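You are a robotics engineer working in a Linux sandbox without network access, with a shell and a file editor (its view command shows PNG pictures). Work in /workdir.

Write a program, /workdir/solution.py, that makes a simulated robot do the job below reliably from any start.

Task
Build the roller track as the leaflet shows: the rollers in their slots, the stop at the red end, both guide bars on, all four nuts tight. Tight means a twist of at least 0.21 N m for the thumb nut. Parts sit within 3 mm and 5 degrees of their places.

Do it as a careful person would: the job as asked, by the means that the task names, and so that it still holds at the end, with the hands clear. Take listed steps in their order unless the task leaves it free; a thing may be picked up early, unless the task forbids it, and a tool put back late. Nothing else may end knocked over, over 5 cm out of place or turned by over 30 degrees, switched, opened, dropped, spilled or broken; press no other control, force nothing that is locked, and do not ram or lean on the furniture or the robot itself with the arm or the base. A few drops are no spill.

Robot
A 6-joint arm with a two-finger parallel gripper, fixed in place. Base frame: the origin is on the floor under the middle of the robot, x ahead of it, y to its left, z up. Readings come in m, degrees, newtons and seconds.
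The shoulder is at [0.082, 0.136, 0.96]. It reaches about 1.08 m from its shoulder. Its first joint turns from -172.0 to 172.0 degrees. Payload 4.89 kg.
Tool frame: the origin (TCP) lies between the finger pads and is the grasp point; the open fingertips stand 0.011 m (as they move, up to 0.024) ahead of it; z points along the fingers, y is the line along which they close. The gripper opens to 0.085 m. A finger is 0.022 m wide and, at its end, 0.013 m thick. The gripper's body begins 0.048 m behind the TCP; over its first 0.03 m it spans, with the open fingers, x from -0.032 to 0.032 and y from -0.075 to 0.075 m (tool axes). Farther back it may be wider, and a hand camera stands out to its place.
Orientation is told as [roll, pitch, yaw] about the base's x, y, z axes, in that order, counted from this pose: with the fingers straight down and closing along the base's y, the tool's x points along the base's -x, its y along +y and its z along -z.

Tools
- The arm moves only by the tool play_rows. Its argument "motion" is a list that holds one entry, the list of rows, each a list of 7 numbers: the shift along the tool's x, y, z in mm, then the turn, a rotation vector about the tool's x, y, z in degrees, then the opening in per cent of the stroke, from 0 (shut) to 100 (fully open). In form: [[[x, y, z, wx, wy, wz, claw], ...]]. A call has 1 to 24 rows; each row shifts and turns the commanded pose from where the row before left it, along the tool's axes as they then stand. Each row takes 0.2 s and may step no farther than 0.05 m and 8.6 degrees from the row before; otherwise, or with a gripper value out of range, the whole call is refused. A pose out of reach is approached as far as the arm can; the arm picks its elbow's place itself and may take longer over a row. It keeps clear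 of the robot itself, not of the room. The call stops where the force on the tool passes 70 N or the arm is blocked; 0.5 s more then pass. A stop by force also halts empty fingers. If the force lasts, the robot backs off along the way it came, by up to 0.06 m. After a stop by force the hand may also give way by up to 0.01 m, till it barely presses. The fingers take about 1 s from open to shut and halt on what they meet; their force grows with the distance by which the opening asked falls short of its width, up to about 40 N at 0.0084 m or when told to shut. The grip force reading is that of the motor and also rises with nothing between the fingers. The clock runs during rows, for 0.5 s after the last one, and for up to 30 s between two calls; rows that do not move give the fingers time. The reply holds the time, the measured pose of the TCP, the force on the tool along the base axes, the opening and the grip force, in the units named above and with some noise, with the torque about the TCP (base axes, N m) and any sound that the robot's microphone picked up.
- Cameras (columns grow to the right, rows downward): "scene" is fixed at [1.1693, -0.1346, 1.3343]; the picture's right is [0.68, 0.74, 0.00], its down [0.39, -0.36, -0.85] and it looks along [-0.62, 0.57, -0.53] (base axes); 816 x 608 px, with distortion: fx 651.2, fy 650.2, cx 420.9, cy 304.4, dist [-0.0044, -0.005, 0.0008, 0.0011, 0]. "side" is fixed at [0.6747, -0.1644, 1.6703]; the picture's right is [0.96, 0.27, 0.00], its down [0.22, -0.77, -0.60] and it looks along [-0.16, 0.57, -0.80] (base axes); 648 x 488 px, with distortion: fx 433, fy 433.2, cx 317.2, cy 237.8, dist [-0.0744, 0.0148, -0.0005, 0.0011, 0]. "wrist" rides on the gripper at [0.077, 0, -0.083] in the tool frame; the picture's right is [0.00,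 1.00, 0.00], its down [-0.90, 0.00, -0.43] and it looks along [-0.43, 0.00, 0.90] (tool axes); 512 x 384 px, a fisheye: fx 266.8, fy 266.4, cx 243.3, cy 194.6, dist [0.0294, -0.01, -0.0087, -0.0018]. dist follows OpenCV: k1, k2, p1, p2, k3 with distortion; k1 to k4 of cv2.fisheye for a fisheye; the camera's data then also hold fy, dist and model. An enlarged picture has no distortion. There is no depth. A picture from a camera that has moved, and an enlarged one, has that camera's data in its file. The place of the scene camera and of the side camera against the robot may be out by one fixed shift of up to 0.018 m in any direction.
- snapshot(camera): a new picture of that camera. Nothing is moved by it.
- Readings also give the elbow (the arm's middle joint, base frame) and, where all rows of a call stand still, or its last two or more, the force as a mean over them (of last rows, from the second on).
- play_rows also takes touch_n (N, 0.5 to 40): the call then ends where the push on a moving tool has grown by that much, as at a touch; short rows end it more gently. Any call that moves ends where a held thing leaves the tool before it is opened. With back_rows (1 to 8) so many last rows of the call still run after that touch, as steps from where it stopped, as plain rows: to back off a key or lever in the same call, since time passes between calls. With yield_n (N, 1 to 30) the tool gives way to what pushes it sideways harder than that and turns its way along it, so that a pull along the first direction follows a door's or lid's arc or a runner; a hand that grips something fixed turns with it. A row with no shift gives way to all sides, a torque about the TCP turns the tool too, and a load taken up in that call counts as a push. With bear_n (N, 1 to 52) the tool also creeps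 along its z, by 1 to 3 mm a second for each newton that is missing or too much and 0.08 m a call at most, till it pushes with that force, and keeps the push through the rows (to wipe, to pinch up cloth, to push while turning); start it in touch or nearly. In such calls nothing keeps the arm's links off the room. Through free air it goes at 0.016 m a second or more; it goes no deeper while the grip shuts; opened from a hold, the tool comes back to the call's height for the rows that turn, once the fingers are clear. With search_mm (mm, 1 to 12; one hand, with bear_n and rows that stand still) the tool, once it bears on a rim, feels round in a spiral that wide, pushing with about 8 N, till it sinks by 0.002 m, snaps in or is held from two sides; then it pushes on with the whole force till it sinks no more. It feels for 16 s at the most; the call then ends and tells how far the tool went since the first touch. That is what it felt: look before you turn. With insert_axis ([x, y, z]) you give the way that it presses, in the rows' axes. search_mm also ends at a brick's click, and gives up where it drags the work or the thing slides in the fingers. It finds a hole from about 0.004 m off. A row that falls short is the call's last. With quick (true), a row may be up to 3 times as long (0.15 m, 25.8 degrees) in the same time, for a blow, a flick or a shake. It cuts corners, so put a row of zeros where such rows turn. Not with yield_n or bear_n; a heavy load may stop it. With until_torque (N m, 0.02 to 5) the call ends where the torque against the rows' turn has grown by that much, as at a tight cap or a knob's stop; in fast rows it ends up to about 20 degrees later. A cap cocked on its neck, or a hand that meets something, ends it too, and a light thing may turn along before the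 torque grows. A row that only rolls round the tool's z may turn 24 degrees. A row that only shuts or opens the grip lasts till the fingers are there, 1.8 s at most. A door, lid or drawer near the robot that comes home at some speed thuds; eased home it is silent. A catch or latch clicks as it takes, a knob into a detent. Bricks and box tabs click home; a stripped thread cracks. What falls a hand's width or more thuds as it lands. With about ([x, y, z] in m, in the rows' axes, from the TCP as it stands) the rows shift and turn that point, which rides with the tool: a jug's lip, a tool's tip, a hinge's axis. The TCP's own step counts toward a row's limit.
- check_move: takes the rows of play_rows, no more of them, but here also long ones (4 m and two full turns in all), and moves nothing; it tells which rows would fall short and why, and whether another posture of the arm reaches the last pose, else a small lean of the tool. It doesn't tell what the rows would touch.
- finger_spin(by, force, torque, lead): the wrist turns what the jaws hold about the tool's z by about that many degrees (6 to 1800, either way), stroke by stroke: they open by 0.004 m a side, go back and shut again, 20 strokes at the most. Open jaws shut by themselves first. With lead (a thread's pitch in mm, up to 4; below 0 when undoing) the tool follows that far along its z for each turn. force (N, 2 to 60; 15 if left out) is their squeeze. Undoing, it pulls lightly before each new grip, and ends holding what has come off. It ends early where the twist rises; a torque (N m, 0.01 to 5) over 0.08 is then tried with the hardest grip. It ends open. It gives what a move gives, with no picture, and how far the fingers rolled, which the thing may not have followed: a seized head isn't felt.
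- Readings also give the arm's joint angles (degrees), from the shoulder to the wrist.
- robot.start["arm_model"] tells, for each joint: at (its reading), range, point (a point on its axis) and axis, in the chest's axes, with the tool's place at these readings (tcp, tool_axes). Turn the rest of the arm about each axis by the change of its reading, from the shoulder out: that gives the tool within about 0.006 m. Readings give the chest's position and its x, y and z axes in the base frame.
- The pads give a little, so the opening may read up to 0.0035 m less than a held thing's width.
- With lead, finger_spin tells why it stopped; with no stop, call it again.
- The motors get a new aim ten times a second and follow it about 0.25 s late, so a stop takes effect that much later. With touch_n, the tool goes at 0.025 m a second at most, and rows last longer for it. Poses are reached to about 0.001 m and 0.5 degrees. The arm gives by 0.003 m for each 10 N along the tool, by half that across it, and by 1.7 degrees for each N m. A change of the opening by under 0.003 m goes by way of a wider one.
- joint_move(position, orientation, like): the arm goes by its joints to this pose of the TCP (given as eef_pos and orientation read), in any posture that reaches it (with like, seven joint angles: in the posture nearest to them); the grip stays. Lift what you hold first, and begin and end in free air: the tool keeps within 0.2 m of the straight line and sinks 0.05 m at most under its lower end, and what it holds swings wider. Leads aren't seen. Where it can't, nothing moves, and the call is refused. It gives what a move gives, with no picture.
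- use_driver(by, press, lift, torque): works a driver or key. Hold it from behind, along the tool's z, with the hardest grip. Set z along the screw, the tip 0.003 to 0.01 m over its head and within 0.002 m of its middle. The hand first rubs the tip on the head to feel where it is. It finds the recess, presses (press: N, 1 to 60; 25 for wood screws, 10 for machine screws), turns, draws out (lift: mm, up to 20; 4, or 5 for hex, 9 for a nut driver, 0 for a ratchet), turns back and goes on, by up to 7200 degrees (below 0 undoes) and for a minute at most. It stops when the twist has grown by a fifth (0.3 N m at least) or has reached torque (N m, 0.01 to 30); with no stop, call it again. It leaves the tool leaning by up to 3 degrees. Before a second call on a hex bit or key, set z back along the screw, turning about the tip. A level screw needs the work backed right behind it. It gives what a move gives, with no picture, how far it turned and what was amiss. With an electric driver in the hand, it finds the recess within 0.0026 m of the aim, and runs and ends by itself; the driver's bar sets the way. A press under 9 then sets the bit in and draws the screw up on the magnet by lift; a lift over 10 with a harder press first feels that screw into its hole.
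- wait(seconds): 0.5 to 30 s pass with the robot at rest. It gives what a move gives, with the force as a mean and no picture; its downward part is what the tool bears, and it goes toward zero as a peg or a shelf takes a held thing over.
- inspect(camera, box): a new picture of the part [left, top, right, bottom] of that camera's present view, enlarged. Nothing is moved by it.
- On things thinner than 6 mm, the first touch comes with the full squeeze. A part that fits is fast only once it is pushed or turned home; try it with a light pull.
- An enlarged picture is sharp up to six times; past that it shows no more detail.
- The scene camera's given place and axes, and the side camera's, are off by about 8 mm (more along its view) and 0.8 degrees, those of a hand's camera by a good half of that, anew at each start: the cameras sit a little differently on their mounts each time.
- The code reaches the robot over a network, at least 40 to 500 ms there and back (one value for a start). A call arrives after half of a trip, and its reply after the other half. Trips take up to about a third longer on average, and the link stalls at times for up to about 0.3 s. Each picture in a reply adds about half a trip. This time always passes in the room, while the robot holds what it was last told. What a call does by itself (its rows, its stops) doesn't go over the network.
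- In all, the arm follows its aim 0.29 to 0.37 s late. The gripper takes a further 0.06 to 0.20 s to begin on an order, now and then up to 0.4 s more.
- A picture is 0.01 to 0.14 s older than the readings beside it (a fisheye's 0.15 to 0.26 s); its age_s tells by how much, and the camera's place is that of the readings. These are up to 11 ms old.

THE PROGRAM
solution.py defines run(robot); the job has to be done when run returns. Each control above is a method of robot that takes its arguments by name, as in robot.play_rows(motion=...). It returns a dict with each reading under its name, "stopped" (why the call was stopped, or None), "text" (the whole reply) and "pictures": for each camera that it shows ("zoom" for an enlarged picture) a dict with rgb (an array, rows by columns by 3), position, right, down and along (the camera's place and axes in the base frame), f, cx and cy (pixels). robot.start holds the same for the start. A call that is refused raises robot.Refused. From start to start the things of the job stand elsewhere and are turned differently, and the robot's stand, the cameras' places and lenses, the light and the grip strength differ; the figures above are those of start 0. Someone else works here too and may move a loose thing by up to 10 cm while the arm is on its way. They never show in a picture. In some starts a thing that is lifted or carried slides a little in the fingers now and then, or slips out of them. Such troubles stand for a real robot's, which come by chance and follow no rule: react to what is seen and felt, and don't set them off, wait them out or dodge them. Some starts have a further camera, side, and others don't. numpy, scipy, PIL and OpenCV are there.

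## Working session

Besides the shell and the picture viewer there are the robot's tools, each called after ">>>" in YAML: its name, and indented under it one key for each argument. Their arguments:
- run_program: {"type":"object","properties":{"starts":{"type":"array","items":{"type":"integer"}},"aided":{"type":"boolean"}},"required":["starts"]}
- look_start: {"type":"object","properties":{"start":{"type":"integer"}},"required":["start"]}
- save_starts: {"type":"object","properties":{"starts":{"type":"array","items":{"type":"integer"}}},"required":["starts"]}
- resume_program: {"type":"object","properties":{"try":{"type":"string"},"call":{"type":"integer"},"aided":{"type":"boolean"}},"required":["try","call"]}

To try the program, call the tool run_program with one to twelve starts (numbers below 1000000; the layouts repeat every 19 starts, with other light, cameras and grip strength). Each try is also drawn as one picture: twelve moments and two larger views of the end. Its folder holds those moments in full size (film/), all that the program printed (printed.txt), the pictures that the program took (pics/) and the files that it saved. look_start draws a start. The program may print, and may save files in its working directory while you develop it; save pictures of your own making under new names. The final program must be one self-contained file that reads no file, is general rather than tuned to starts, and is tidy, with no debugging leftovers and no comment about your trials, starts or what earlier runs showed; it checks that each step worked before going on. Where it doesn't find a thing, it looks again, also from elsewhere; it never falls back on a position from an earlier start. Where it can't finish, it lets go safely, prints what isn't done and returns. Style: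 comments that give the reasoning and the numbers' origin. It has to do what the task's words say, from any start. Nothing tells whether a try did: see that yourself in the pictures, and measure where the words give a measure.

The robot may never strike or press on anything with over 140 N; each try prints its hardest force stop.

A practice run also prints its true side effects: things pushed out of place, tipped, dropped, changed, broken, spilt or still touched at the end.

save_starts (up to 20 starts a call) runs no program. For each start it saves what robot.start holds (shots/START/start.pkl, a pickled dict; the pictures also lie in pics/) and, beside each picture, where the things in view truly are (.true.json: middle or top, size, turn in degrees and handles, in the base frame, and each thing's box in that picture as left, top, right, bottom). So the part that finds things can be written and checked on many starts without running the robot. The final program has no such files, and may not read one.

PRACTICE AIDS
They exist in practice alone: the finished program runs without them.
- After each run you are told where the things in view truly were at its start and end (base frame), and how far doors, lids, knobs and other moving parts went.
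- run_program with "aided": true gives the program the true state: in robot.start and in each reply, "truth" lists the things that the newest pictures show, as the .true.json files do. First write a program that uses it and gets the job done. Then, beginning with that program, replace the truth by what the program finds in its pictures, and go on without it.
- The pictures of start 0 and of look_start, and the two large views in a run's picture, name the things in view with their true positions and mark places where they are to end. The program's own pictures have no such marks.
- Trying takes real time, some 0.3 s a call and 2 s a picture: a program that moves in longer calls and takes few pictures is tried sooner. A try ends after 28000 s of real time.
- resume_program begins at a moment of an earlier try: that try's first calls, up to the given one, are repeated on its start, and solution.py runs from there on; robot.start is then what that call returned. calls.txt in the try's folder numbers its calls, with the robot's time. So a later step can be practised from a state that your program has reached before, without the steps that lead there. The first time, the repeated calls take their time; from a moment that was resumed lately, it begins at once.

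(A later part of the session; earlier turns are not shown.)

```bash
cd /workdir && cat src/25_parts.py src/40_room.py
```

```text
# ---------------------------------------------------------------------------- the parts

@dataclass(eq=False)
class Kind:
    """A kind of part. Its axes: origin in its middle, x along it, z up."""
    name: str
    colour: str
    body: np.ndarray  # the convex body of that colour
    half: np.ndarray  # half its whole length, width and height
    tips: float  # how high over its middle the fingertips are to grip it
    grips: tuple  # where along it it may be gripped, the best first
    pitch: float  # how far the hand may lean along it,
    roll: float  # and across it
    entry: float = 0.0  # how far above its place it is still clear of the frame


ROLLER = Kind("roller", "blue", cylinder(12.5 * MM, 73 * MM, 0), np.array([98, 12.5, 12.5]) * MM,
              -7 * MM, (0, 20 * MM, 40 * MM, 55 * MM), 30, 16, 25 * MM)
STOP = Kind("end stop", "red", rounded_box((78, 7.9, 21), 1.8) * MM, np.array([98, 8, 21]) * MM,
            -2 * MM, (0, 20 * MM, 40 * MM), 30, 24, 17 * MM)
# The fingers must come down between two rollers, which lie 45 mm apart.
BAR = Kind("guide bar", "yellow", box((-200, 200), (-10, 10), (-8, 8)) * MM, np.array([200, 10, 8]) * MM,
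           -5 * MM, (67.5 * MM, 112.5 * MM), 0, 0, 33 * MM)
# A nut is as dark as the frame and the fingers, so it is known by the brass ring in its top.
NUT = Kind("thumb nut", "brass", cylinder(4.5 * MM, 0, 2) + 9 * MM * UP, np.array([14, 14, 9]) * MM,
           -4 * MM, (0,), 50, 0, 11 * MM)
KNOB = cylinder(13.5 * MM, 6 * MM, 2) + 3 * MM * UP  # a nut's black knob,
COLLAR = cylinder(8 * MM, 3 * MM, 2) - 6 * MM * UP  # and the brass collar under it
# A nut that has fallen may rest on the rims of both, on its side or upside down.
NUT_ATTITUDES = [turn(UP, yaw) @ turn((0, 1, 0), tilt) for tilt in range(0, 181, 45)
                 for yaw in range(0, 360, 15 if tilt % 180 else 360)]
NUT_MATCH = 680  # mm2: three quarters of what a nut in full view covers, brass counting double
# The stop or a bar may fall on its side. Its axes then still have z up.
TIPPED = {STOP: Kind("end stop", "red", STOP.body[:, [0, 2, 1]], STOP.half[[0, 2, 1]],
                     -3 * MM, STOP.grips, 30, 0),
          BAR: Kind("guide bar", "yellow", BAR.body[:, [0, 2, 1]], BAR.half[[0, 2, 1]],
                    3 * MM, (0, 40 * MM, 80 * MM), 0, 0)}


def upright(pose):
    return pose.R[2, 2] > 0.99


def righting_pitch(axis):
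    """The hand's pitch at which a held nut with this axis (tool's axes) stands most upright.

    Gives also the tilt that is left. Beyond these pitches the camera or the palm meets the bench.
    """
    pitch = np.degrees(np.arctan2(axis[0], -axis[2]))
    return np.clip(pitch, -25, 50), abs(pitch - np.clip(pitch, -25, 50))


def strips(view, colour, height, length, width):
    """Straight strips of this colour, taken to lie at this height; over half of one may be hidden."""
    labels, _ = ndimage.label(view.colours[colour])
    found = []
    for label in np.flatnonzero(np.bincount(labels.ravel())[1:] > 120) + 1:  # fewer pixels are specks
        pixels = np.argwhere(labels == label)[:, ::-1]
        points = view.at_height(pixels[::1 + len(pixels) // 3000], height)[:, :2]
        points = points[np.linalg.norm(points - view.camera.p[:2], axis=1) < 2.5]
        enough = max(40, len(points) // 6)
        while len(points) > enough:  # parts that touch make one patch: peel them off in turn
            best = np.zeros(len(points), bool)
            for angle in range(0, 180, 2):
                across = points @ level(angle)[:2]
                order = np.sort(across)
                start = order[np.argmax(np.searchsorted(order, order + width) - np.arange(len(order)))]
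                if np.sum((across >= start) & (across < start + width)) > best.sum():
                    best = (across >= start) & (across < start + width)
            middle = points[best].mean(axis=0)
            axis = np.linalg.svd(points[best] - middle, full_matrices=False)[2][0]
            along, across = (points - middle) @ axis, (points - middle) @ [-axis[1], axis[0]]
            low, high = np.percentile(along[best], [0.3, 99.7])
            if 0.4 * length < high - low < 1.5 * length and across[best].std() > 3.5 * MM:
                middle += axis * (low + high) / 2
                found.append(Pose([*middle, height], turn(UP, heading(axis))))
            points = points[~best & (np.abs(across) > 0.7 * width)]
    return found


def spots(view, mask, height, least, most):
    """The middles of the mask's patches that have a radius in this range at this height."""
    labels, _ = ndimage.label(mask)
    found = []
    for label, window in enumerate(ndimage.find_objects(labels), 1):
        pixels = np.argwhere(labels[window] == label)[:, ::-1] + [window[1].start, window[0].start]
        points = view.at_height(pixels, height)
        if least < np.linalg.norm(points - points.mean(axis=0), axis=1).max() < most:
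            found.append(points.mean(axis=0))
    return found


def rings(view, height):
    """Small brass spots at this height in the middle of a grey disc that stands out dark."""
    light = view.balanced.mean(axis=2)
    circle = cylinder(1.0, 0, 2)[None, :32]
    found = []
    for middle in spots(view, widened(view.colours["brass"], 1), height, 2 * MM, 11 * MM):
        # One circle runs midway between the ring and the knob's rim, the other well outside.
        disc, beyond = (view.project(middle + circle * radius * MM) for radius in (9.5, 24))
        darkest, dark = np.percentile(sample(light, disc), [15, 85])
        if (sample(view.colours["grey"] * 1.0, disc).mean() > 0.85 and darkest > 0.5 * dark
                and np.mean(sample(light, beyond) > 1.15 * dark) > 0.4):
            found.append(middle)
    return found


def match_nut(view, middle):
    """Lays a drawing of a nut in each attitude on the black and the brass near this point.

    Gives for each how well it covers them (mm2, brass counting double), and on which ray.
    """
    step, reach, half = 0.5 * MM, 28, 36  # the drawing's pixel; in pixels, its play and its size
    plane = Pose(middle, turn(swing(UP, unit(view.camera.p - middle)), 1.0))
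    xs, ys = np.meshgrid(*[np.arange(-reach - half, reach + half + 1) * step] * 2)
    masks = np.dstack([view.colours["black"], view.colours["brass"]]).astype(np.float32)
    seen = 2 * sample(masks, view.project(plane(np.dstack([xs, ys, 0 * xs])))) - 1
    scores, rays = [], []
    for attitude in NUT_ATTITUDES:
        axes = plane.R.T @ attitude
        layers = [(COLLAR, (0, 2)), (KNOB, (1, 0)), (NUT.body, (0, 2))]
        drawing = np.zeros((2 * half + 1, 2 * half + 1, 2), np.float32)
        for body, weights in layers if axes[2, 2] > 0 else layers[1::-1]:  # the farthest first
            corners = np.round(body @ axes[:2].T / step + half).astype(np.int32)
            cv2.fillConvexPoly(drawing, cv2.convexHull(corners), weights)
        drawn = drawing.any(axis=2)
        drawing[widened(drawn, 6) & ~widened(drawn, 2)] = (-1, -0.5)  # round it both colours end
        _, best, _, at = cv2.minMaxLoc(cv2.matchTemplate(seen, drawing, cv2.TM_CCORR))
        scores.append(best * (step / MM) ** 2)
        rays.append(unit(plane([*(np.array(at) - reach) * step, 0]) - view.camera.p))
    return np.array(scores), rays


def fallen_nuts(view, height):
    """The brass or black spots at this height on which a drawing of a nut fits."""
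    black = ndimage.binary_opening(view.colours["black"], iterations=2)
    found = (spots(view, view.colours["brass"], height, 4 * MM, 14 * MM)
             + spots(view, black, height, 9 * MM, 22 * MM))
    return [Pose(middle, np.eye(3)) for middle in found if match_nut(view, middle)[0].max() > NUT_MATCH]


def sight(view, kind, height):
    """Rough poses of the parts of this kind in a view, if their middles lie at this height."""
    if kind is NUT:
        return [Pose(top - NUT.half[2] * UP, np.eye(3)) for top in rings(view, height + NUT.half[2])]
    width = 2.6 * kind.half[1:].max()  # seen aslant, a side shows as well as the top
    return strips(view, kind.colour, height, 2 * kind.body[:, 0].max(), width)


def outline_points(view, kind, pose):
    """Points on the rim of the part's colour near where it should be, to a fraction of a pixel."""
    mask = view.colours[kind.colour]
    labels, _ = ndimage.label(mask)
    touched = np.bincount(labels[view.cover(pose(kind.body))], minlength=1)
    touched[0] = 0
    mask = ndimage.binary_fill_holes(np.isin(labels, np.flatnonzero(touched > 0.1 * touched.max())))
    rim = mask & ~ndimage.binary_erosion(mask, border_value=1) & ~widened(view.hidden, 4)
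    rim &= view.cover(pose(kind.body + np.sign(kind.body) * [30 * MM, 10 * MM, 0]))
    pixels = np.argwhere(rim)[:, ::-1].astype(float)
    pixels = pixels[view.inside(pixels, 5)]
    pixels = pixels[::1 + 2 * (len(pixels) // 700)]  # an odd stride takes from both sides
    if len(pixels) < 20:
        return np.zeros((0, 2))
    # A mask's rim depends on the colours beside it; the steepest change across it does not.
    soft = cv2.GaussianBlur(mask.astype(np.float32), (0, 0), 2.0)
    outward = -unit(sample(np.dstack(np.gradient(soft)[::-1]), pixels[None])[0])
    steps = np.arange(-2.5, 4.1, 0.5)
    profile = sample(view.balanced, pixels[:, None] + outward[:, None] * steps[:, None])
    profile -= 0.8 * profile.mean(axis=2, keepdims=True)  # grey edges near by must not draw it off
    change = np.linalg.norm(np.gradient(profile, axis=1), axis=2)
    weight = np.maximum(change - 0.7 * change.max(axis=1, keepdims=True), 0) + 1e-6
    return pixels + outward * (weight @ steps / weight.sum(axis=1))[:, None]


def hull_misses(corners, rays):
    """How far (mm) rays pass outside a convex body; all in the camera's axes."""
    flat = corners[:, :2] / np.maximum(corners[:, 2:], 5 * MM)
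    ring = corners[cv2.convexHull(flat.astype(np.float32), returnPoints=False)[:, 0]]
    normals = unit(np.cross(np.roll(ring, -1, axis=0), ring))  # of the planes through the rim
    return np.max(rays @ normals.T, axis=1) * np.linalg.norm(corners.mean(axis=0)) / MM


def outline_misses(view, flat, kind, pose):
    """How far (mm) the rays through the flattened points pass outside the part's colour."""
    rays = unit(np.column_stack([flat, np.ones(len(flat))]))
    if kind is ROLLER:  # its blue ends at the black caps, on the side that faces the camera
        eye, rays = pose.local(view.camera.p), rays @ view.camera.R.T @ pose.R
        half, radius = kind.body.max(axis=0)[:2]
        slant = np.linalg.norm(rays[:, 1:], axis=1)
        nearest = -(rays[:, 1:] @ eye[1:]) / slant ** 2
        aside = np.linalg.norm(eye[1:] + nearest[:, None] * rays[:, 1:], axis=1)
        met = nearest - np.sqrt(np.maximum(radius ** 2 - aside ** 2, (0.3 * radius) ** 2)) / slant
        return np.maximum(aside - radius, (np.abs(eye[0] + met * rays[:, 0]) - half) * slant) / MM
    # A box's side may lie in deep shade, and then the rim of its top is what shows.
    whole, top = (hull_misses(view.camera.local(pose(body)), rays)
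                  for body in (kind.body, kind.body[kind.body[:, 2] > 0]))
    return np.where(np.abs(top) < np.abs(whole), top, whole)


def fit_part(kind, views, guess, spread):
    """The pose whose outline lies best on the part's in all the views, and its mean miss (mm).

    spread says how far (mm, degrees) the part may be from the guess along its own axes.
    Where no pose fits, it gives None for the pose.
    """
    def misses(step, scale):
        pose = guess.nudged(step[:6])
        # A view's points share their errors, so each view counts as about ten measurements.
        found = [soften(outline_misses(view, flat, kind, pose) - step[6], scale) * np.sqrt(10 / len(flat))
                 for view, flat in outlines]
        return np.concatenate(found + [0.2 * step / spread])

    outlines = [(view, view.flatten(outline_points(view, kind, guess))) for view in views]
    if min(len(flat) for _, flat in outlines) < 20:
        return None, np.inf
    spread = np.array([*spread, 0.15])  # blur makes the whole outline a little fat or thin
    # Only the ends tell the place along the part, and only from near by: try a range first.
    slides = [np.array([x, 0, 0, 0, 0, 0, 0.0]) for x in np.linspace(-2, 2, 17) * spread[0]]
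    fits = []
    for step in sorted(slides, key=lambda step: np.sum(misses(step, 3.0)[:-7] ** 2))[:2]:
        for scale in (3.0, 1.0, 0.4):
            result = least_squares(misses, step, args=(scale,), max_nfev=25, x_scale=spread)
            step = result.x
        fits.append((result.cost, len(fits), step))
    pose, misfit = guess.nudged(min(fits)[2][:6]), 0.0
    for view, flat in outlines:
        place = view.cover(pose(kind.body)) & ~view.hidden  # a true fit is mostly filled with its colour
        miss = np.abs(outline_misses(view, flat, kind, pose))
        if place.sum() < 100 or view.colours[kind.colour][place].mean() < 0.6 or np.median(miss) > 1.5:
            return None, np.inf
        misfit += np.minimum(miss, 2.0).mean() / len(outlines)
    return pose, misfit


def find_rim(view, face, span, radius, marked):
    """Lays a circle on the rim of what is marked, within a span (x, y) of the middle of a face.

    Gives its shift along the face, and how much more is marked just inside it than outside.
    """
    step = 0.15 * MM
    half, play = int((radius + 2 * MM) / step), (np.array(span) / step).astype(int)
    xs, ys = np.meshgrid(*[np.arange(-count, count + 1) * step for count in play + half])
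    marks = marked(sample(view.balanced, view.project(face(np.dstack([xs, ys, 0 * xs])))))
    beyond = np.hypot(*np.mgrid[-half:half + 1, -half:half + 1]) * step - radius
    inner, outer = (-1.2 * MM < beyond) & (beyond < 0), (0 <= beyond) & (beyond < 2 * MM)
    pattern = (inner / inner.sum() - outer / outer.sum()).astype(np.float32)
    _, contrast, _, at = cv2.minMaxLoc(cv2.matchTemplate(np.clip(marks, 0, 1), pattern, cv2.TM_CCORR))
    return (np.array(at) - play) * step, contrast


def slide_to_hole(view, bar):
    """The bar slid along itself so that a hole lies where this view shows one, or None.

    Its ends are too far apart for one close picture, and the holes are what has to fit.
    """
    def paler(colour):  # than the bar's top; so are the hole's wall and what shows through it
        yellow = colour[..., 1] - colour[..., 2]
        return (0.9 - yellow / max(np.median(yellow), 20.0)) / 0.3

    hole = np.sign(bar.local(view.camera.p)[0]) * STUD_X
    for slide in np.array([0, 45, -45, 90, -90]) * MM:  # the sheen varies, so each look is short
        face = bar @ Pose([hole + slide, 0, BAR.half[2]], np.eye(3))
        shift, contrast = find_rim(view, face, (26 * MM, 1.5 * MM), 4 * MM, paler)
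        log("  hole", slide / MM, shift / MM, contrast)  # DEV
        if contrast > 0.55:  # a straight edge, like the bar's end, gives half at most
            return bar.shifted((slide + shift[0]) * bar.R[:, 0])
    return None


def slide_to_ring(view, nut):
    """The nut slid across itself so that its brass ring lies where this view shows it, or None."""
    def brassy(colour):
        return np.log((colour[..., 0] + 6) / (colour[..., 2] + 6)) / 0.4

    # The bore shows more or less of its brass wall, so only the ring's outer rim is matched.
    face = nut @ Pose(NUT.half[2] * UP, np.eye(3))
    shift, contrast = find_rim(view, face, (10 * MM, 10 * MM), 4.5 * MM, brassy)
    nut = Pose(nut([*shift, 0]), nut.R)
    top = view.project(nut(NUT.body * [2, 2, 1]))[None]  # the yellow of a bar is not ringed in grey
    log("ring", contrast, float(sample(view.colours["grey"] * 1.0, top).mean()))  # DEV
    return nut if contrast > 0.3 and sample(view.colours["grey"] * 1.0, top).mean() > 0.5 else None


def measure(kind, views, guess, spread):
    """The pose of a part that is known to lie near the guess, or None."""
    if kind is NUT:
        return slide_to_ring(views[-1], guess) if upright(guess) else guess
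    part, _ = fit_part(kind, views, guess, spread)
    return slide_to_hole(views[-1], part) if kind is BAR and part is not None else part


def on_ray(view, pose, height):
    """The level pose at this height that shows at the same spot of the view."""
    return Pose(view.at_height(view.project(pose.p), height), turn(UP, heading(pose.R[:, 0])))


def crossing(views, rays, lowest):
    """Where the rays of two views meet; a point that is nearly as low as it can be is put there."""
    eye = views[0].camera.p
    distance, _ = np.linalg.pinv(np.column_stack([rays[0], -rays[1]])) @ (views[1].camera.p - eye)
    if eye[2] + distance * rays[0][2] < lowest + 3.5 * MM:
        distance = (lowest - eye[2]) / rays[0][2]
    return eye + distance * rays[0]


def study_nut(views, rough, bench):
    """The pose of a nut from two views, or None. Where it stands upright, its ring tells it best."""
    pairs = [[match_nut(view, on_ray(views[0], rough, bench + height).p) for view in views]
             for height in (0.01, 0.035, 0.06)]  # on the bench, a holder or the rollers
    (scores, first), (others, second) = max(pairs, key=lambda pair: np.max(pair[0][0] + pair[1][0]))
    scores = (scores + others) / 2
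    best = np.argmax(scores) if scores.max() > NUT_MATCH else 0  # half hidden, only its ring can tell
    log("  nut", int(best), int(scores[0]), int(scores[1:].max()), int(np.argmax(scores[1:]) + 1))  # DEV
    attitude = NUT_ATTITUDES[best]
    depth = -np.min(np.vstack([KNOB, COLLAR]) @ attitude[2])
    nut = Pose(crossing(views, [first[best], second[best]], bench + depth), attitude)
    if best:
        return nut
    seen = [slide_to_ring(view, nut) for view in views]
    if None in seen:
        return None
    rays = [unit(nut(NUT.half[2] * UP) - view.camera.p) for view, nut in zip(views, seen)]
    return Pose(crossing(views, rays, bench + 2 * depth) - depth * UP, attitude)


def study(kind, views, rough, bench):
    """How a loose part lies, from two views: its kind as it lies, and its pose or None.

    It is tried upright and on its side, on the bench and on top of other things.
    """
    if kind is NUT:
        return kind, study_nut(views, rough, bench)
    found, best, least = kind, None, 1.0
    rises = (8 * MM if kind is ROLLER else 0.0, 25 * MM, RAIL_TOP)  # a holder lifts a roller by 14 mm
    for rise, lying in itertools.product(rises, (kind, TIPPED.get(kind))):
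        if lying is not None and least > 0.35:  # the outline is no sharper than that
            guess = on_ray(views[0], rough, bench + lying.half[2] + rise)
            part, misfit = fit_part(lying, views, guess, [8, 5, 8, 0.01 if kind is ROLLER else 1, 4, 5])
            log("  trial", lying is kind, rise, misfit)  # DEV
            if misfit < least:
                found, best, least = lying, part, misfit
    if best is not None and best.p[2] < bench + found.half[2] + 2.5 * MM:
        best = on_ray(views[0], best, bench + found.half[2])
    return found, best


def squared(kind, held):
    """A part's pose in the tool's axes once the flat pads have centred and straightened it."""
    side = np.array([0.0, np.sign(held.R[1, 1]), 0.0])
    R = held.R if kind is NUT else turn(swing(held.R[:, 1], side), 1.0) @ held.R
    return Pose(held.p * [1, 0, 1], R)


def apart(kind, one, other):
    """How far two sightings are apart; a long part may be seen only in part."""
    along, across, _ = np.abs(one.local(other.p))
    return np.hypot(max(0.0, along - 0.5 * kind.half[0] * (kind is BAR)), across)


def same_part(kind, one, other):
    """Two parts cannot overlap, so sightings that do are of one."""
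    along, across, _ = np.abs(one.local(other.p))
    return along < 1.2 * kind.half[0] and across < 1.6 * kind.half[1:].max()
# ---------------------------------------------------------------------------- what is in the way

PAD_GIVE = 8 * MM  # the pads give by so much before a part slides under them
LEAFLET_SIZE, LEAFLET_LEAN = np.array([0.42, 0.297]), 26.0  # an A3 sheet on a stand


def grid(xs, ys, z, spacing):
    """Points all over a level rectangle."""
    lines = [np.linspace(low, high, 2 + int((high - low) / spacing)) for low, high in (xs, ys)]
    return box(*lines, (z,))


def on_sheet(sheet, eye, rays):
    """How far inside the leaflet's rim these rays from the eye meet its plane."""
    eye, rays = sheet.local(eye), rays @ sheet.R
    met = eye[:2] - rays[:, :2] * eye[2] / np.minimum(rays[:, 2:], -0.01)
    return np.min(LEAFLET_SIZE / 2 - np.abs(met), axis=1)


def find_leaflet(views, frame):
    """The pose of the sheet that best covers the paper in the views, or None where none does."""
    def sheet(x):
        foot = frame.nudged([x[0], x[1], 0, 0, 0, x[2]]).nudged([0, 0, 0, 90 - LEAFLET_LEAN, 0, 0])
        return foot.nudged([0, LEAFLET_SIZE[1] / 2 / MM, 0, 0, 0, 0])

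    def covered(x, blur):
        depth = np.concatenate([on_sheet(sheet(x), view.camera.p, ray) for view, ray in zip(views, rays)])
        return 0.5 + 0.5 * np.tanh(depth / blur)

    rays, paper = [], []
    for view in views:
        mask = ndimage.binary_opening(view.colours["paper"], iterations=2)
        pixels = np.argwhere(~view.hidden[::4, ::4])[:, ::-1] * 4
        rays.append(view.rays(pixels))
        paper.append(ndimage.binary_fill_holes(widened(mask, 1))[pixels[:, 1], pixels[:, 0]])
    paper, x = np.concatenate(paper), [0.0, 300.0, 0.0]  # it is sought behind the frame
    for blur in (60 * MM, 20 * MM, 6 * MM):
        x = least_squares(lambda x: covered(x, blur) - paper, x).x
    inside = covered(x, MM) > 0.5
    return sheet(x) if inside.sum() > 200 and paper[inside].mean() > 0.4 else None


def find_bench_end(view, frame):
    """Where along the frame the bench's colour gives way to the wall's, beyond the plain end."""
    xs = np.arange(-0.8, -0.4, 2 * MM)
    points = frame(box(xs, np.arange(-0.1, 0.35, 5 * MM), (0,)).reshape(len(xs), -1, 3))
    colour = np.log(sample(view.balanced, view.project(points)) + 6)
    hue, seen = colour[..., 2] - colour[..., 0], view.sees(points)
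    steps = np.abs(hue[:-4] - hue[4:]) > 0.04  # the wall is a little bluer
    both = seen[:-4] & seen[4:]
    across = np.sum(steps & both, axis=1) / np.maximum(both.sum(axis=1), 30)
    return xs[2 + np.argmax(across)]  # only the bench's end runs right across


def top_of(kind, pose):
    """Points all over the top of the box round a part."""
    corners = pose(box(*np.outer(kind.half, (-1, 1))))
    flat = Pose(pose.p, turn(UP, heading(pose.R[:, 0])))
    high = flat.local(corners).max(axis=0)
    return flat(grid((-high[0], high[0]), (-high[1], high[1]), high[2], 4 * MM))


def gaps_to_hand(points, opening):
    """The gaps between the hand and points in the tool's axes; negative where they are inside.

    Each block of the hand reaches back without end, which covers its way in as well.
    """
    inner, tip = opening / 2 / MM, tip_reach(opening) / MM
    blocks = np.array([(-11, 11, inner, inner + 13, tip),  # x from, x to, y from, y to, z to
                       (-19, 19, 0, inner + 38, tip - 32),  # the fingers' links
                       (-19, 19, 0, 72, -36),  # their knuckles
                       (-41, 41, 0, 45, -45),  # the palm
                       (-62, 0, 0, 28, -62),  # the plug at the side
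                       (0, 108, 0, 20, -66)]) * MM  # the camera
    x, y, z = points[:, :1], np.abs(points[:, 1:2]), points[:, 2:]
    gaps = [blocks[:, 0] - x, x - blocks[:, 1], blocks[:, 2] - y, y - blocks[:, 3], z - blocks[:, 4]]
    return np.max(gaps, axis=0).min(axis=1)


def clearance(points, opening):
    return gaps_to_hand(points, opening).min(initial=1.0)


@dataclass
class Grasp:
    tool: Pose
    opening: float
    cost: float


def grasps(kind, part, bench):
    """The ways to grip a part, the plainest first.

    Leaning, gripping off the middle, a narrow gap and a shallow hold each add to a way's cost.
    """
    found = []
    width = 2 * kind.half[1]
    fallen = kind is NUT and not upright(part)
    axes = turn(UP, heading(part.R[:, 1]) - 90) if fallen else part.R
    yaws = range(0, 360, 15) if kind is NUT and abs(part.R[2, 2]) > 0.99 else (0, 180)
    pitches = [pitch for pitch in range(-25 if fallen else -15, 51, 5) if abs(pitch) <= kind.pitch]
    rolls = [roll for roll in (0, -8, 8, -12, 12, -16, 16, -24, 24) if abs(roll) <= kind.roll]
    # The camera stands on the tool's +x side, and there it has to see an end, or a bar's hole.
    shifts = [(side * grip, rank * (2 + side)) for rank, grip in enumerate(kind.grips)
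              for side in ((-1,) if kind is BAR or grip == 0 else (-1, 1))]
    # Gap (mm) and shortfall: a part that lies between the rollers leaves only its top to the fingers.
    holds = [(gap, short) for gap in (6, 3) for short in (0.0, 5 * MM)]
    for yaw, pitch, roll, (shift, rank), (gap, least) in itertools.product(yaws, pitches, rolls, shifts,
                                                                           holds):
        R = axes @ turn(UP, yaw) @ FINGERS_DOWN @ turn((0, 1, 0), pitch) @ turn((1, 0, 0), roll)
        opening = width + 2 * gap * MM + (kind is STOP) * kind.half[2] * np.sin(np.radians(abs(roll)))
        # The tool's axis passes through the middle of what the pads hold: a roller's axle.
        pivot = 0.0 if kind is ROLLER else (kind.half[2] + kind.tips) / 2
        along = axes @ turn(UP, yaw)[:, 0] * shift
        tips = part([0, 0, pivot]) + along + (pivot - kind.tips) / np.cos(np.radians(pitch)) * R[:, 2]
        lowest = tips[2] - np.abs(R[2, :2]) @ [FINGER_HALF_WIDTH, opening / 2 + FINGER_THICKNESS]
        short = max(least, (bench + 2.5 * MM - lowest) / -R[2, 2])
        if short < (3.5 * MM if kind is ROLLER else 12 * MM):  # a roller is held below its widest
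            cost = rank + abs(pitch) / 6 + abs(roll) / 3 + (6 - gap) / 2 + (short + least) / MM / 2
            if fallen:  # it is to be set down again as nearly upright as can be
                cost += righting_pitch(part.R[:, 2] @ R)[1] / 2
            found.append(Grasp(Pose(tips - (tip_reach(opening) + short) * R[:, 2], R), opening, cost))
    return sorted(found, key=lambda grasp: grasp.cost)


def drags(kind, part, way, distance):
    """The poses of the shut fingers on a part from which it is drawn this way, each with its shift.

    The shut fingers are narrowest along the tool's x.
    """
    top = np.array([*part.p[:2], top_of(kind, part)[:, 2].max()])
    # A roller goes half as far as the fingertips, until it comes out from under them.
    for aside, yaw in itertools.product((-6, -3, 0, 3, 6) if kind is ROLLER else (0, 4, 8), (0, 180)):
        tool = Pose(top + aside * MM * way, tool_axes(heading(way) + yaw)).backed(tip_reach(0.0))
        rolled = 2 * min(distance, FINGER_HALF_WIDTH - aside * MM)
        yield tool, way * (rolled if kind is ROLLER else distance + PAD_GIVE)
    if kind is not ROLLER:
        return

    def leaned(lean, yaw, point, edge):  # with the fingertips' lower (1) or upper (-1) edge at the point
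        R = tool_axes(heading(way) + yaw, lean_toward(heading(-way), lean))
        return Pose(point + edge * FINGER_HALF_WIDTH * R[:, 0] * np.sign(R[2, 0]), R).backed(tip_reach(0.0))

    # By the wall the hand must lean away: 35 degrees take the plug off it, 50 the camera. Then the
    # lower edge rakes the roller, from as far behind its top as there is room.
    leans = ((35, 0), (50, 180))
    for lean, behind, along in itertools.product(leans, np.arange(12, 1, -2) * MM, (0, -0.06, 0.06)):
        rim = np.sqrt(kind.half[2] ** 2 - behind ** 2) * UP - behind * way
        yield leaned(*lean, part([along, 0, 0]) + rim, 1), way * (distance + 3 * MM)
    # One that lies flush swings out when an end of its axle is pushed toward the wall.
    for lean, end in itertools.product(leans, (-1, 1)):
        yield leaned(*lean, part([end * kind.half[0], 0, 0]) + 7 * MM * UP, -1), -5 * MM * way
```

```bash
cd /workdir && cat src/50_bench.py
```

```text
# ---------------------------------------------------------------------------- knowing the bench

CARRY_HEIGHT = 0.15  # of the TCP over the bench: a held part clears the nuts on their studs
LOOK_OPENING = 60 * MM  # a part shows between the fingers, and the hand is not at its widest
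LANE = np.array([[-0.3, -0.1], [0.45, 0.09]])  # over the frame, clear of the leaflet and the wall
# Place along the frame, height, yaw and lean: both ends from near by with the hand turned both
# ways give the frame's direction; the high and the leaned views give the camera's tilt.
CALIBRATION_VIEWS = [(0, 0.34, 0, 0), (0, 0.34, -90, -15), (-0.12, 0.18, -90, 0), (0.1, 0.18, -90, 0),
                     (0.1, 0.24, 0, -15), (-0.1, 0.24, 0, -15),
                     (-0.1, 0.18, 90, 0), (0.12, 0.18, 90, 0), (0, 0.34, 90, -15)]
# The spots that a survey looks at, and the hand's yaw there.
STATIONS = [(0.40, 0.0, -45), (0.30, 0.28, -15), (0.0, 0.2, 0), (-0.30, 0.28, 25), (-0.40, 0.0, 45),
            (0.0, -0.02, 0)]


def log(*words):  # DEV
    with open("log.txt", "a") as file:  # DEV
        print(*[np.round(w, 2) if isinstance(w, (float, np.ndarray)) else w for w in words], file=file)  # DEV


def show(pose):  # DEV
    return "None" if pose is None else f"{np.round(pose.p / MM, 1).tolist()} {np.round(Rotation.from_matrix(pose.R).as_euler('xyz', degrees=True), 1).tolist()}".replace(",", "")  # DEV


@dataclass
class Load:
    kind: Kind
    held: Pose  # its pose in the tool's axes
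    origin: Pose  # where it lay


class Explorer:
    """Moves the hand about the bench, and finds the frame, the parts and what is in the way."""

    def __init__(self, robot):
        self.robot, self.arm = robot, Arm(robot)
        self.frame = self.leaflet = self.bench_end = None
        self.views = []  # those of the last survey
        self.loose = {}  # for each kind, the rough poses of the parts not yet built in
        self.built = []  # (kind, place)
        self.bumps = NOWHERE  # where the fingers met something that was not seen
        self.load = None  # what is in the hand

    def place(self, x, y, z, yaw):
        return Pose(self.frame([x, y, z]), self.frame.R @ turn(UP, yaw))

    def aloft(self, pose):
        """The pose backed off along the fingers to the carrying height."""
        rise = max(0.0, self.frame.p[2] + CARRY_HEIGHT - pose.p[2])
        return self.arm.within_reach(pose.shifted(pose.R[:, 2] * rise / pose.R[2, 2]))

    def into_lane(self, pose):
        """The way from a pose to the lane; a nut is carried along the back of the frame."""
        x, y, z = self.frame.local(pose.p)
        way = [np.clip([x, y], *LANE)]
        if self.load is not None and self.load.kind is NUT:  # it could fall between the rollers
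            beyond = np.sign(x) * max(abs(way[0][0]), RAIL_HALF_LENGTH + 25 * MM)
            way = [(way[0][0], 0.125)] if y > 0 else [(beyond, y), (beyond, 0.125)]
        return [self.arm.within_reach(Pose(self.frame([*spot, z]), pose.R)) for spot in way]

    def travel(self, target, opening=None):
        """Goes up, along the lane, where alone the hand turns and opens, and down to the target."""
        start, end = self.aloft(self.arm.pose), self.aloft(target)
        nearby = np.linalg.norm(end.p - start.p) < 0.09 and start.turn_to(end) < 0.3
        way, onward = [start], [end, target]
        if not nearby:
            way, onward = way + self.into_lane(start), self.into_lane(end)[::-1] + onward
        if opening is not None and abs(opening - self.arm.width) > 3 * MM:
            self.arm.move(*way)
            self.arm.grip(opening)
            way = []
        self.arm.move(*way, *onward)

    def kept_clear(self, pose):
        """A pose aloft, drawn toward the frame until the open hand is off the wall and the leaflet."""
        fixtures, inward = self.fixtures(), level(heading(self.frame.p - pose.p))
        for _ in range(20):
            if clearance(pose.local(fixtures), LOOK_OPENING) > 5 * MM:
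                break
            pose = pose.shifted(10 * MM * inward)
        return self.arm.within_reach(pose)

    def viewpoint(self, point, height, yaw, slant):
        """Whence the camera sees a point in the frame's axes; yaw 0 looks across the frame."""
        pose = self.arm.vantage(self.frame(point), height, heading(self.frame.R[:, 1]) + yaw, slant)
        return self.arm.within_reach(pose)

    def look_at(self, point, height, yaw, slant):
        self.travel(self.viewpoint(point, height, yaw, slant), FULL_OPENING)
        return self.arm.picture()

    def search_frame(self):
        """Looks where the scene camera shows red and yellow, then all round."""
        arm = self.arm
        picture = self.robot.start["pictures"]["scene"]
        scene = View(picture, np.median(picture["rgb"], axis=(0, 1)) / np.median(picture["rgb"]))
        points = scene.at_height(np.argwhere(scene.colours["red"] | scene.colours["yellow"])[:, ::-1],
                                 BENCH_HEIGHT) - arm.shoulder
        points = points[np.linalg.norm(points, axis=1) < 1.0]
        hint = heading(np.median(points, axis=0) if len(points) else arm.pose.p)
        for aside in (0, 25, -25, 50, -50, 75, -75):
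            spot = np.array([*arm.shoulder[:2], BENCH_HEIGHT]) + 0.55 * level(hint + aside)
            pose = arm.vantage(spot, 0.42, hint + aside, slant=12)
            arm.move(arm.pose.raised(max(0.0, pose.p[2] - arm.pose.p[2])), pose)
            self.frame = spot_frame(arm.picture())
            if self.frame is not None:
                view = self.look_at([0, 0, 0], 0.34, 0, 10)
                self.frame = spot_frame(view)
            if self.frame is not None:
                # The bench shows bare between the cross pieces, and gives the colour cast.
                bays = self.frame(box((-0.11, -0.06, 0.06, 0.11), (-0.04, 0.04), (0,)))
                tint = np.median(sample(view.rgb, view.project(bays)[None])[0], axis=0)
                arm.tint = tint / tint[1]
                return
        raise Mishap("the frame does not show")

    def feel_bench_height(self):
        """Touches the red cross piece, which the frame holds at a known height."""
        x, _, top = CROSS_PIECES[-1]
        self.arm.grip(0.0)
        above = Pose(self.frame([x, 0, top + 0.05]), tool_axes(heading(self.frame.R[:, 1])))
        self.travel(above)
        if not self.arm.probe(above.raised(-0.06)):
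            raise Mishap("the frame is not where it was seen")
        bench = self.arm.pose.p[2] - tip_reach(0.0) - top
        self.arm.back_off(30 * MM)
        return bench

    def measure_frame(self):
        """Calibrates the wrist camera on the frame; gives the share of its edges that agree."""
        arm, across, views = self.arm, heading(self.frame.R[:, 1]), []
        for x, height, yaw, lean in CALIBRATION_VIEWS:
            arm.move(arm.vantage(self.frame([x, 0, 0]), height, across + yaw, 0, lean))
            self.robot.wait(seconds=0.5)  # the last joint creeps after a turn
            views.append(arm.close_up(arm.pose([0, 0, 0.5]), 170))  # nearly all of the picture
        bench = self.feel_bench_height()
        self.frame, arm.mount, agreement = calibrate(views, self.frame, bench)
        log("frame", show(self.frame), "mount", show(arm.mount), agreement)  # DEV
        import pickle  # DEV
        pickle.dump((self.frame.p, self.frame.R, arm.mount.p, arm.mount.R, arm.tint, arm.lens.p, arm.lens.R), open("state.pkl", "wb"))  # DEV
        return agreement

    def find_frame(self):
        """Parts and shade hide some of the frame's edges, but a wrong fit meets next to none."""
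        for enough in (0.45, 0.4, 0.3):
            self.arm.mount = ORIGIN
            self.arm.grip(FULL_OPENING)
            with suppress(Mishap):
                self.search_frame()
                if self.measure_frame() > enough:
                    return
        raise Failure("the track's frame could not be found and measured")

    def sightings(self, view, kind, closely=False):
        """The loose parts of a kind in a view: not the leaflet's, built-in ones or the frame's own."""
        def taken_for(pose, place):  # a higher thing shows on the same ray
            aside = np.abs(place.local(on_ray(view, pose, place.p[2]).p)[:2])
            parallel = kind is NUT or abs(pose.R[:, 0] @ place.R[:, 0]) > 0.99
            return parallel and np.all(aside < kind.half[:2] + [0, 2 * MM])

        fixed = [place for other, place in self.built if other is kind]
        if kind is STOP:
            fixed.append(self.place(SLOT_X[-1], 0, SLOT_FLOOR / 2, 90))
        found = sight(view, kind, self.frame.p[2] + (20 * MM if kind is ROLLER else kind.half[2]))
        if kind is NUT and closely:  # a nut that has fallen over shows no ring
            for nut in fallen_nuts(view, self.frame.p[2] + kind.half[2]):
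                if not any(same_part(kind, nut, other) for other in found):
                    found.append(nut)
        found = [pose for pose in found if not any(taken_for(pose, place) for place in fixed)
                 and np.linalg.norm(pose.p - self.arm.shoulder) < 1.2]
        if self.leaflet is None:
            return found
        return [pose for pose in found
                if on_sheet(self.leaflet, view.camera.p, unit(pose.p - view.camera.p)[None]) < 0]

    def survey(self):
        """Looks over the whole bench for the loose parts and for what stands in the way."""
        self.views = [self.look_at([x, y, 0], 0.36, yaw, 22) for x, y, yaw in STATIONS]
        self.leaflet = find_leaflet(self.views[1:4], self.frame)
        self.bench_end = find_bench_end(self.views[4], self.frame)
        for kind in (ROLLER, STOP, BAR, NUT):
            found = [(np.linalg.norm(pose.p - view.camera.p), pose)
                     for view in self.views for pose in self.sightings(view, kind)]
            self.loose[kind] = []
            for _, pose in sorted(found, key=lambda entry: entry[0]):  # the nearest view is best
                if not any(same_part(kind, pose, other) for other in self.loose[kind]):
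                    self.loose[kind].append(pose)
        log("survey", [len(v) for v in self.loose.values()], "end", self.bench_end, self.leaflet and show(self.frame.inverse() @ self.leaflet))  # DEV

    def close_search(self, kind):
        """Goes over the bench from near by, the middle first, and gives what may be such a part."""
        spots = box(np.arange(-0.44, 0.7, 0.22), (-0.1, 0.12, 0.32), (0,))  # the pictures overlap
        for spot in sorted(spots, key=lambda spot: np.linalg.norm(spot - [0.1, 0.1, 0])):
            obstacles = self.fixtures()
            for height, yaw in itertools.product((0.26, 0.36), (0, -60, 60)):
                pose = self.viewpoint(spot, height, yaw, 10)
                if self.arm.reaches(pose) and clearance(pose.local(obstacles), FULL_OPENING) > 25 * MM:
                    self.travel(pose, FULL_OPENING)
                    seen = self.sightings(self.arm.picture(), kind, closely=True)
                    yield from (part for part in seen if np.linalg.norm(part.p - self.frame(spot)) < 0.2)
                    break

    def candidates(self, kind, place):
        """Where a part of this kind may lie: the known places, then what further looks show."""
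        def rank(pose):  # what lies in the frame is in the way; the outer bar makes room
            x, y, _ = np.abs(self.frame.local(pose.p))
            if x < RAIL_HALF_LENGTH + 20 * MM and y < RAIL_Y + RAIL_HALF_WIDTH:
                return -1.0
            return -y if kind is BAR else np.linalg.norm(pose.p - place.p)

        for look in range(3):
            if look:
                self.survey()
            while self.loose[kind]:
                yield self.loose[kind].pop(int(np.argmin([rank(pose) for pose in self.loose[kind]])))
            if look:
                yield from self.close_search(kind)

    def fixtures(self):
        """Points on top of the frame and what is built in, and on the wall and the leaflet."""
        teeth, crosses = frame_boxes()
        points = [self.frame(grid(face[:2], face[2:4], face[4], 4 * MM)) for face in teeth + crosses]
        points += [self.frame(box((-STUD_X, STUD_X), (-RAIL_Y, RAIL_Y), (STUD_TOP,))), self.bumps]
        points += [top_of(*entry) for entry in self.built]
        wall = grid((0, 0.4), (-0.3, 0.6), self.bench_end - 12 * MM, 10 * MM)  # it is 15 mm behind
        points.append(self.frame(wall[:, ::-1]))
        if self.leaflet is not None:
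            points.append(self.leaflet(grid(*np.outer(LEAFLET_SIZE / 2, (-1, 1)), 0, 10 * MM)))
        return np.vstack(points)

    def obstacles(self, kind, part, view=None):
        """Points on top of all that stands round a part; with a view, also of the loose parts."""
        points = [self.fixtures()]
        if view is not None:
            known = np.zeros(view.hidden.shape, np.uint8)
            for other, pose in [(kind, part), *self.built]:
                view.paint(known, pose(other.body * 1.05))
            for other in (ROLLER, STOP, BAR):
                mask = ndimage.binary_erosion(view.colours[other.colour]) & ~widened(known, 4)
                pixels = np.argwhere(mask[::3, ::3])[:, ::-1] * 3
                middle = part.p[2] if kind is other is ROLLER else self.frame.p[2] + other.half[2]
                points.append(view.at_height(pixels, middle) + other.half[2] * UP)
            points += [nut(NUT.body * [3, 3, 1]) for nut in self.sightings(view, NUT)
                       if not same_part(NUT, nut, on_ray(view, part, nut.p[2]))]
        points = np.vstack(points)
        return points[np.linalg.norm(points[:, :2] - part.p[:2], axis=1) < 0.25]

    def woodwork(self, part, view):
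        """Points on top of what the wooden holders and the rack may fill round a part.

        They are up to 50 mm high, but not where any view shows the bare bench through a point.
        """
        if part.p[2] > self.frame.p[2] + 23 * MM:  # a roller in its holder has room enough
            return NOWHERE
        near, heights = np.arange(-0.12, 0.12, 5 * MM), np.arange(50, 10, -5) * MM
        points = [*part.p[:2], self.frame.p[2]] + box(near, near, heights)
        filled = shown_as("wood", points, [view]) & ~shown_as("bare", points, self.views)
        filled = filled.reshape(-1, len(heights))
        tops = points.reshape(len(filled), -1, 3)[np.arange(len(filled)), np.argmax(filled, axis=1)]
        return tops[filled.any(axis=1)]
```

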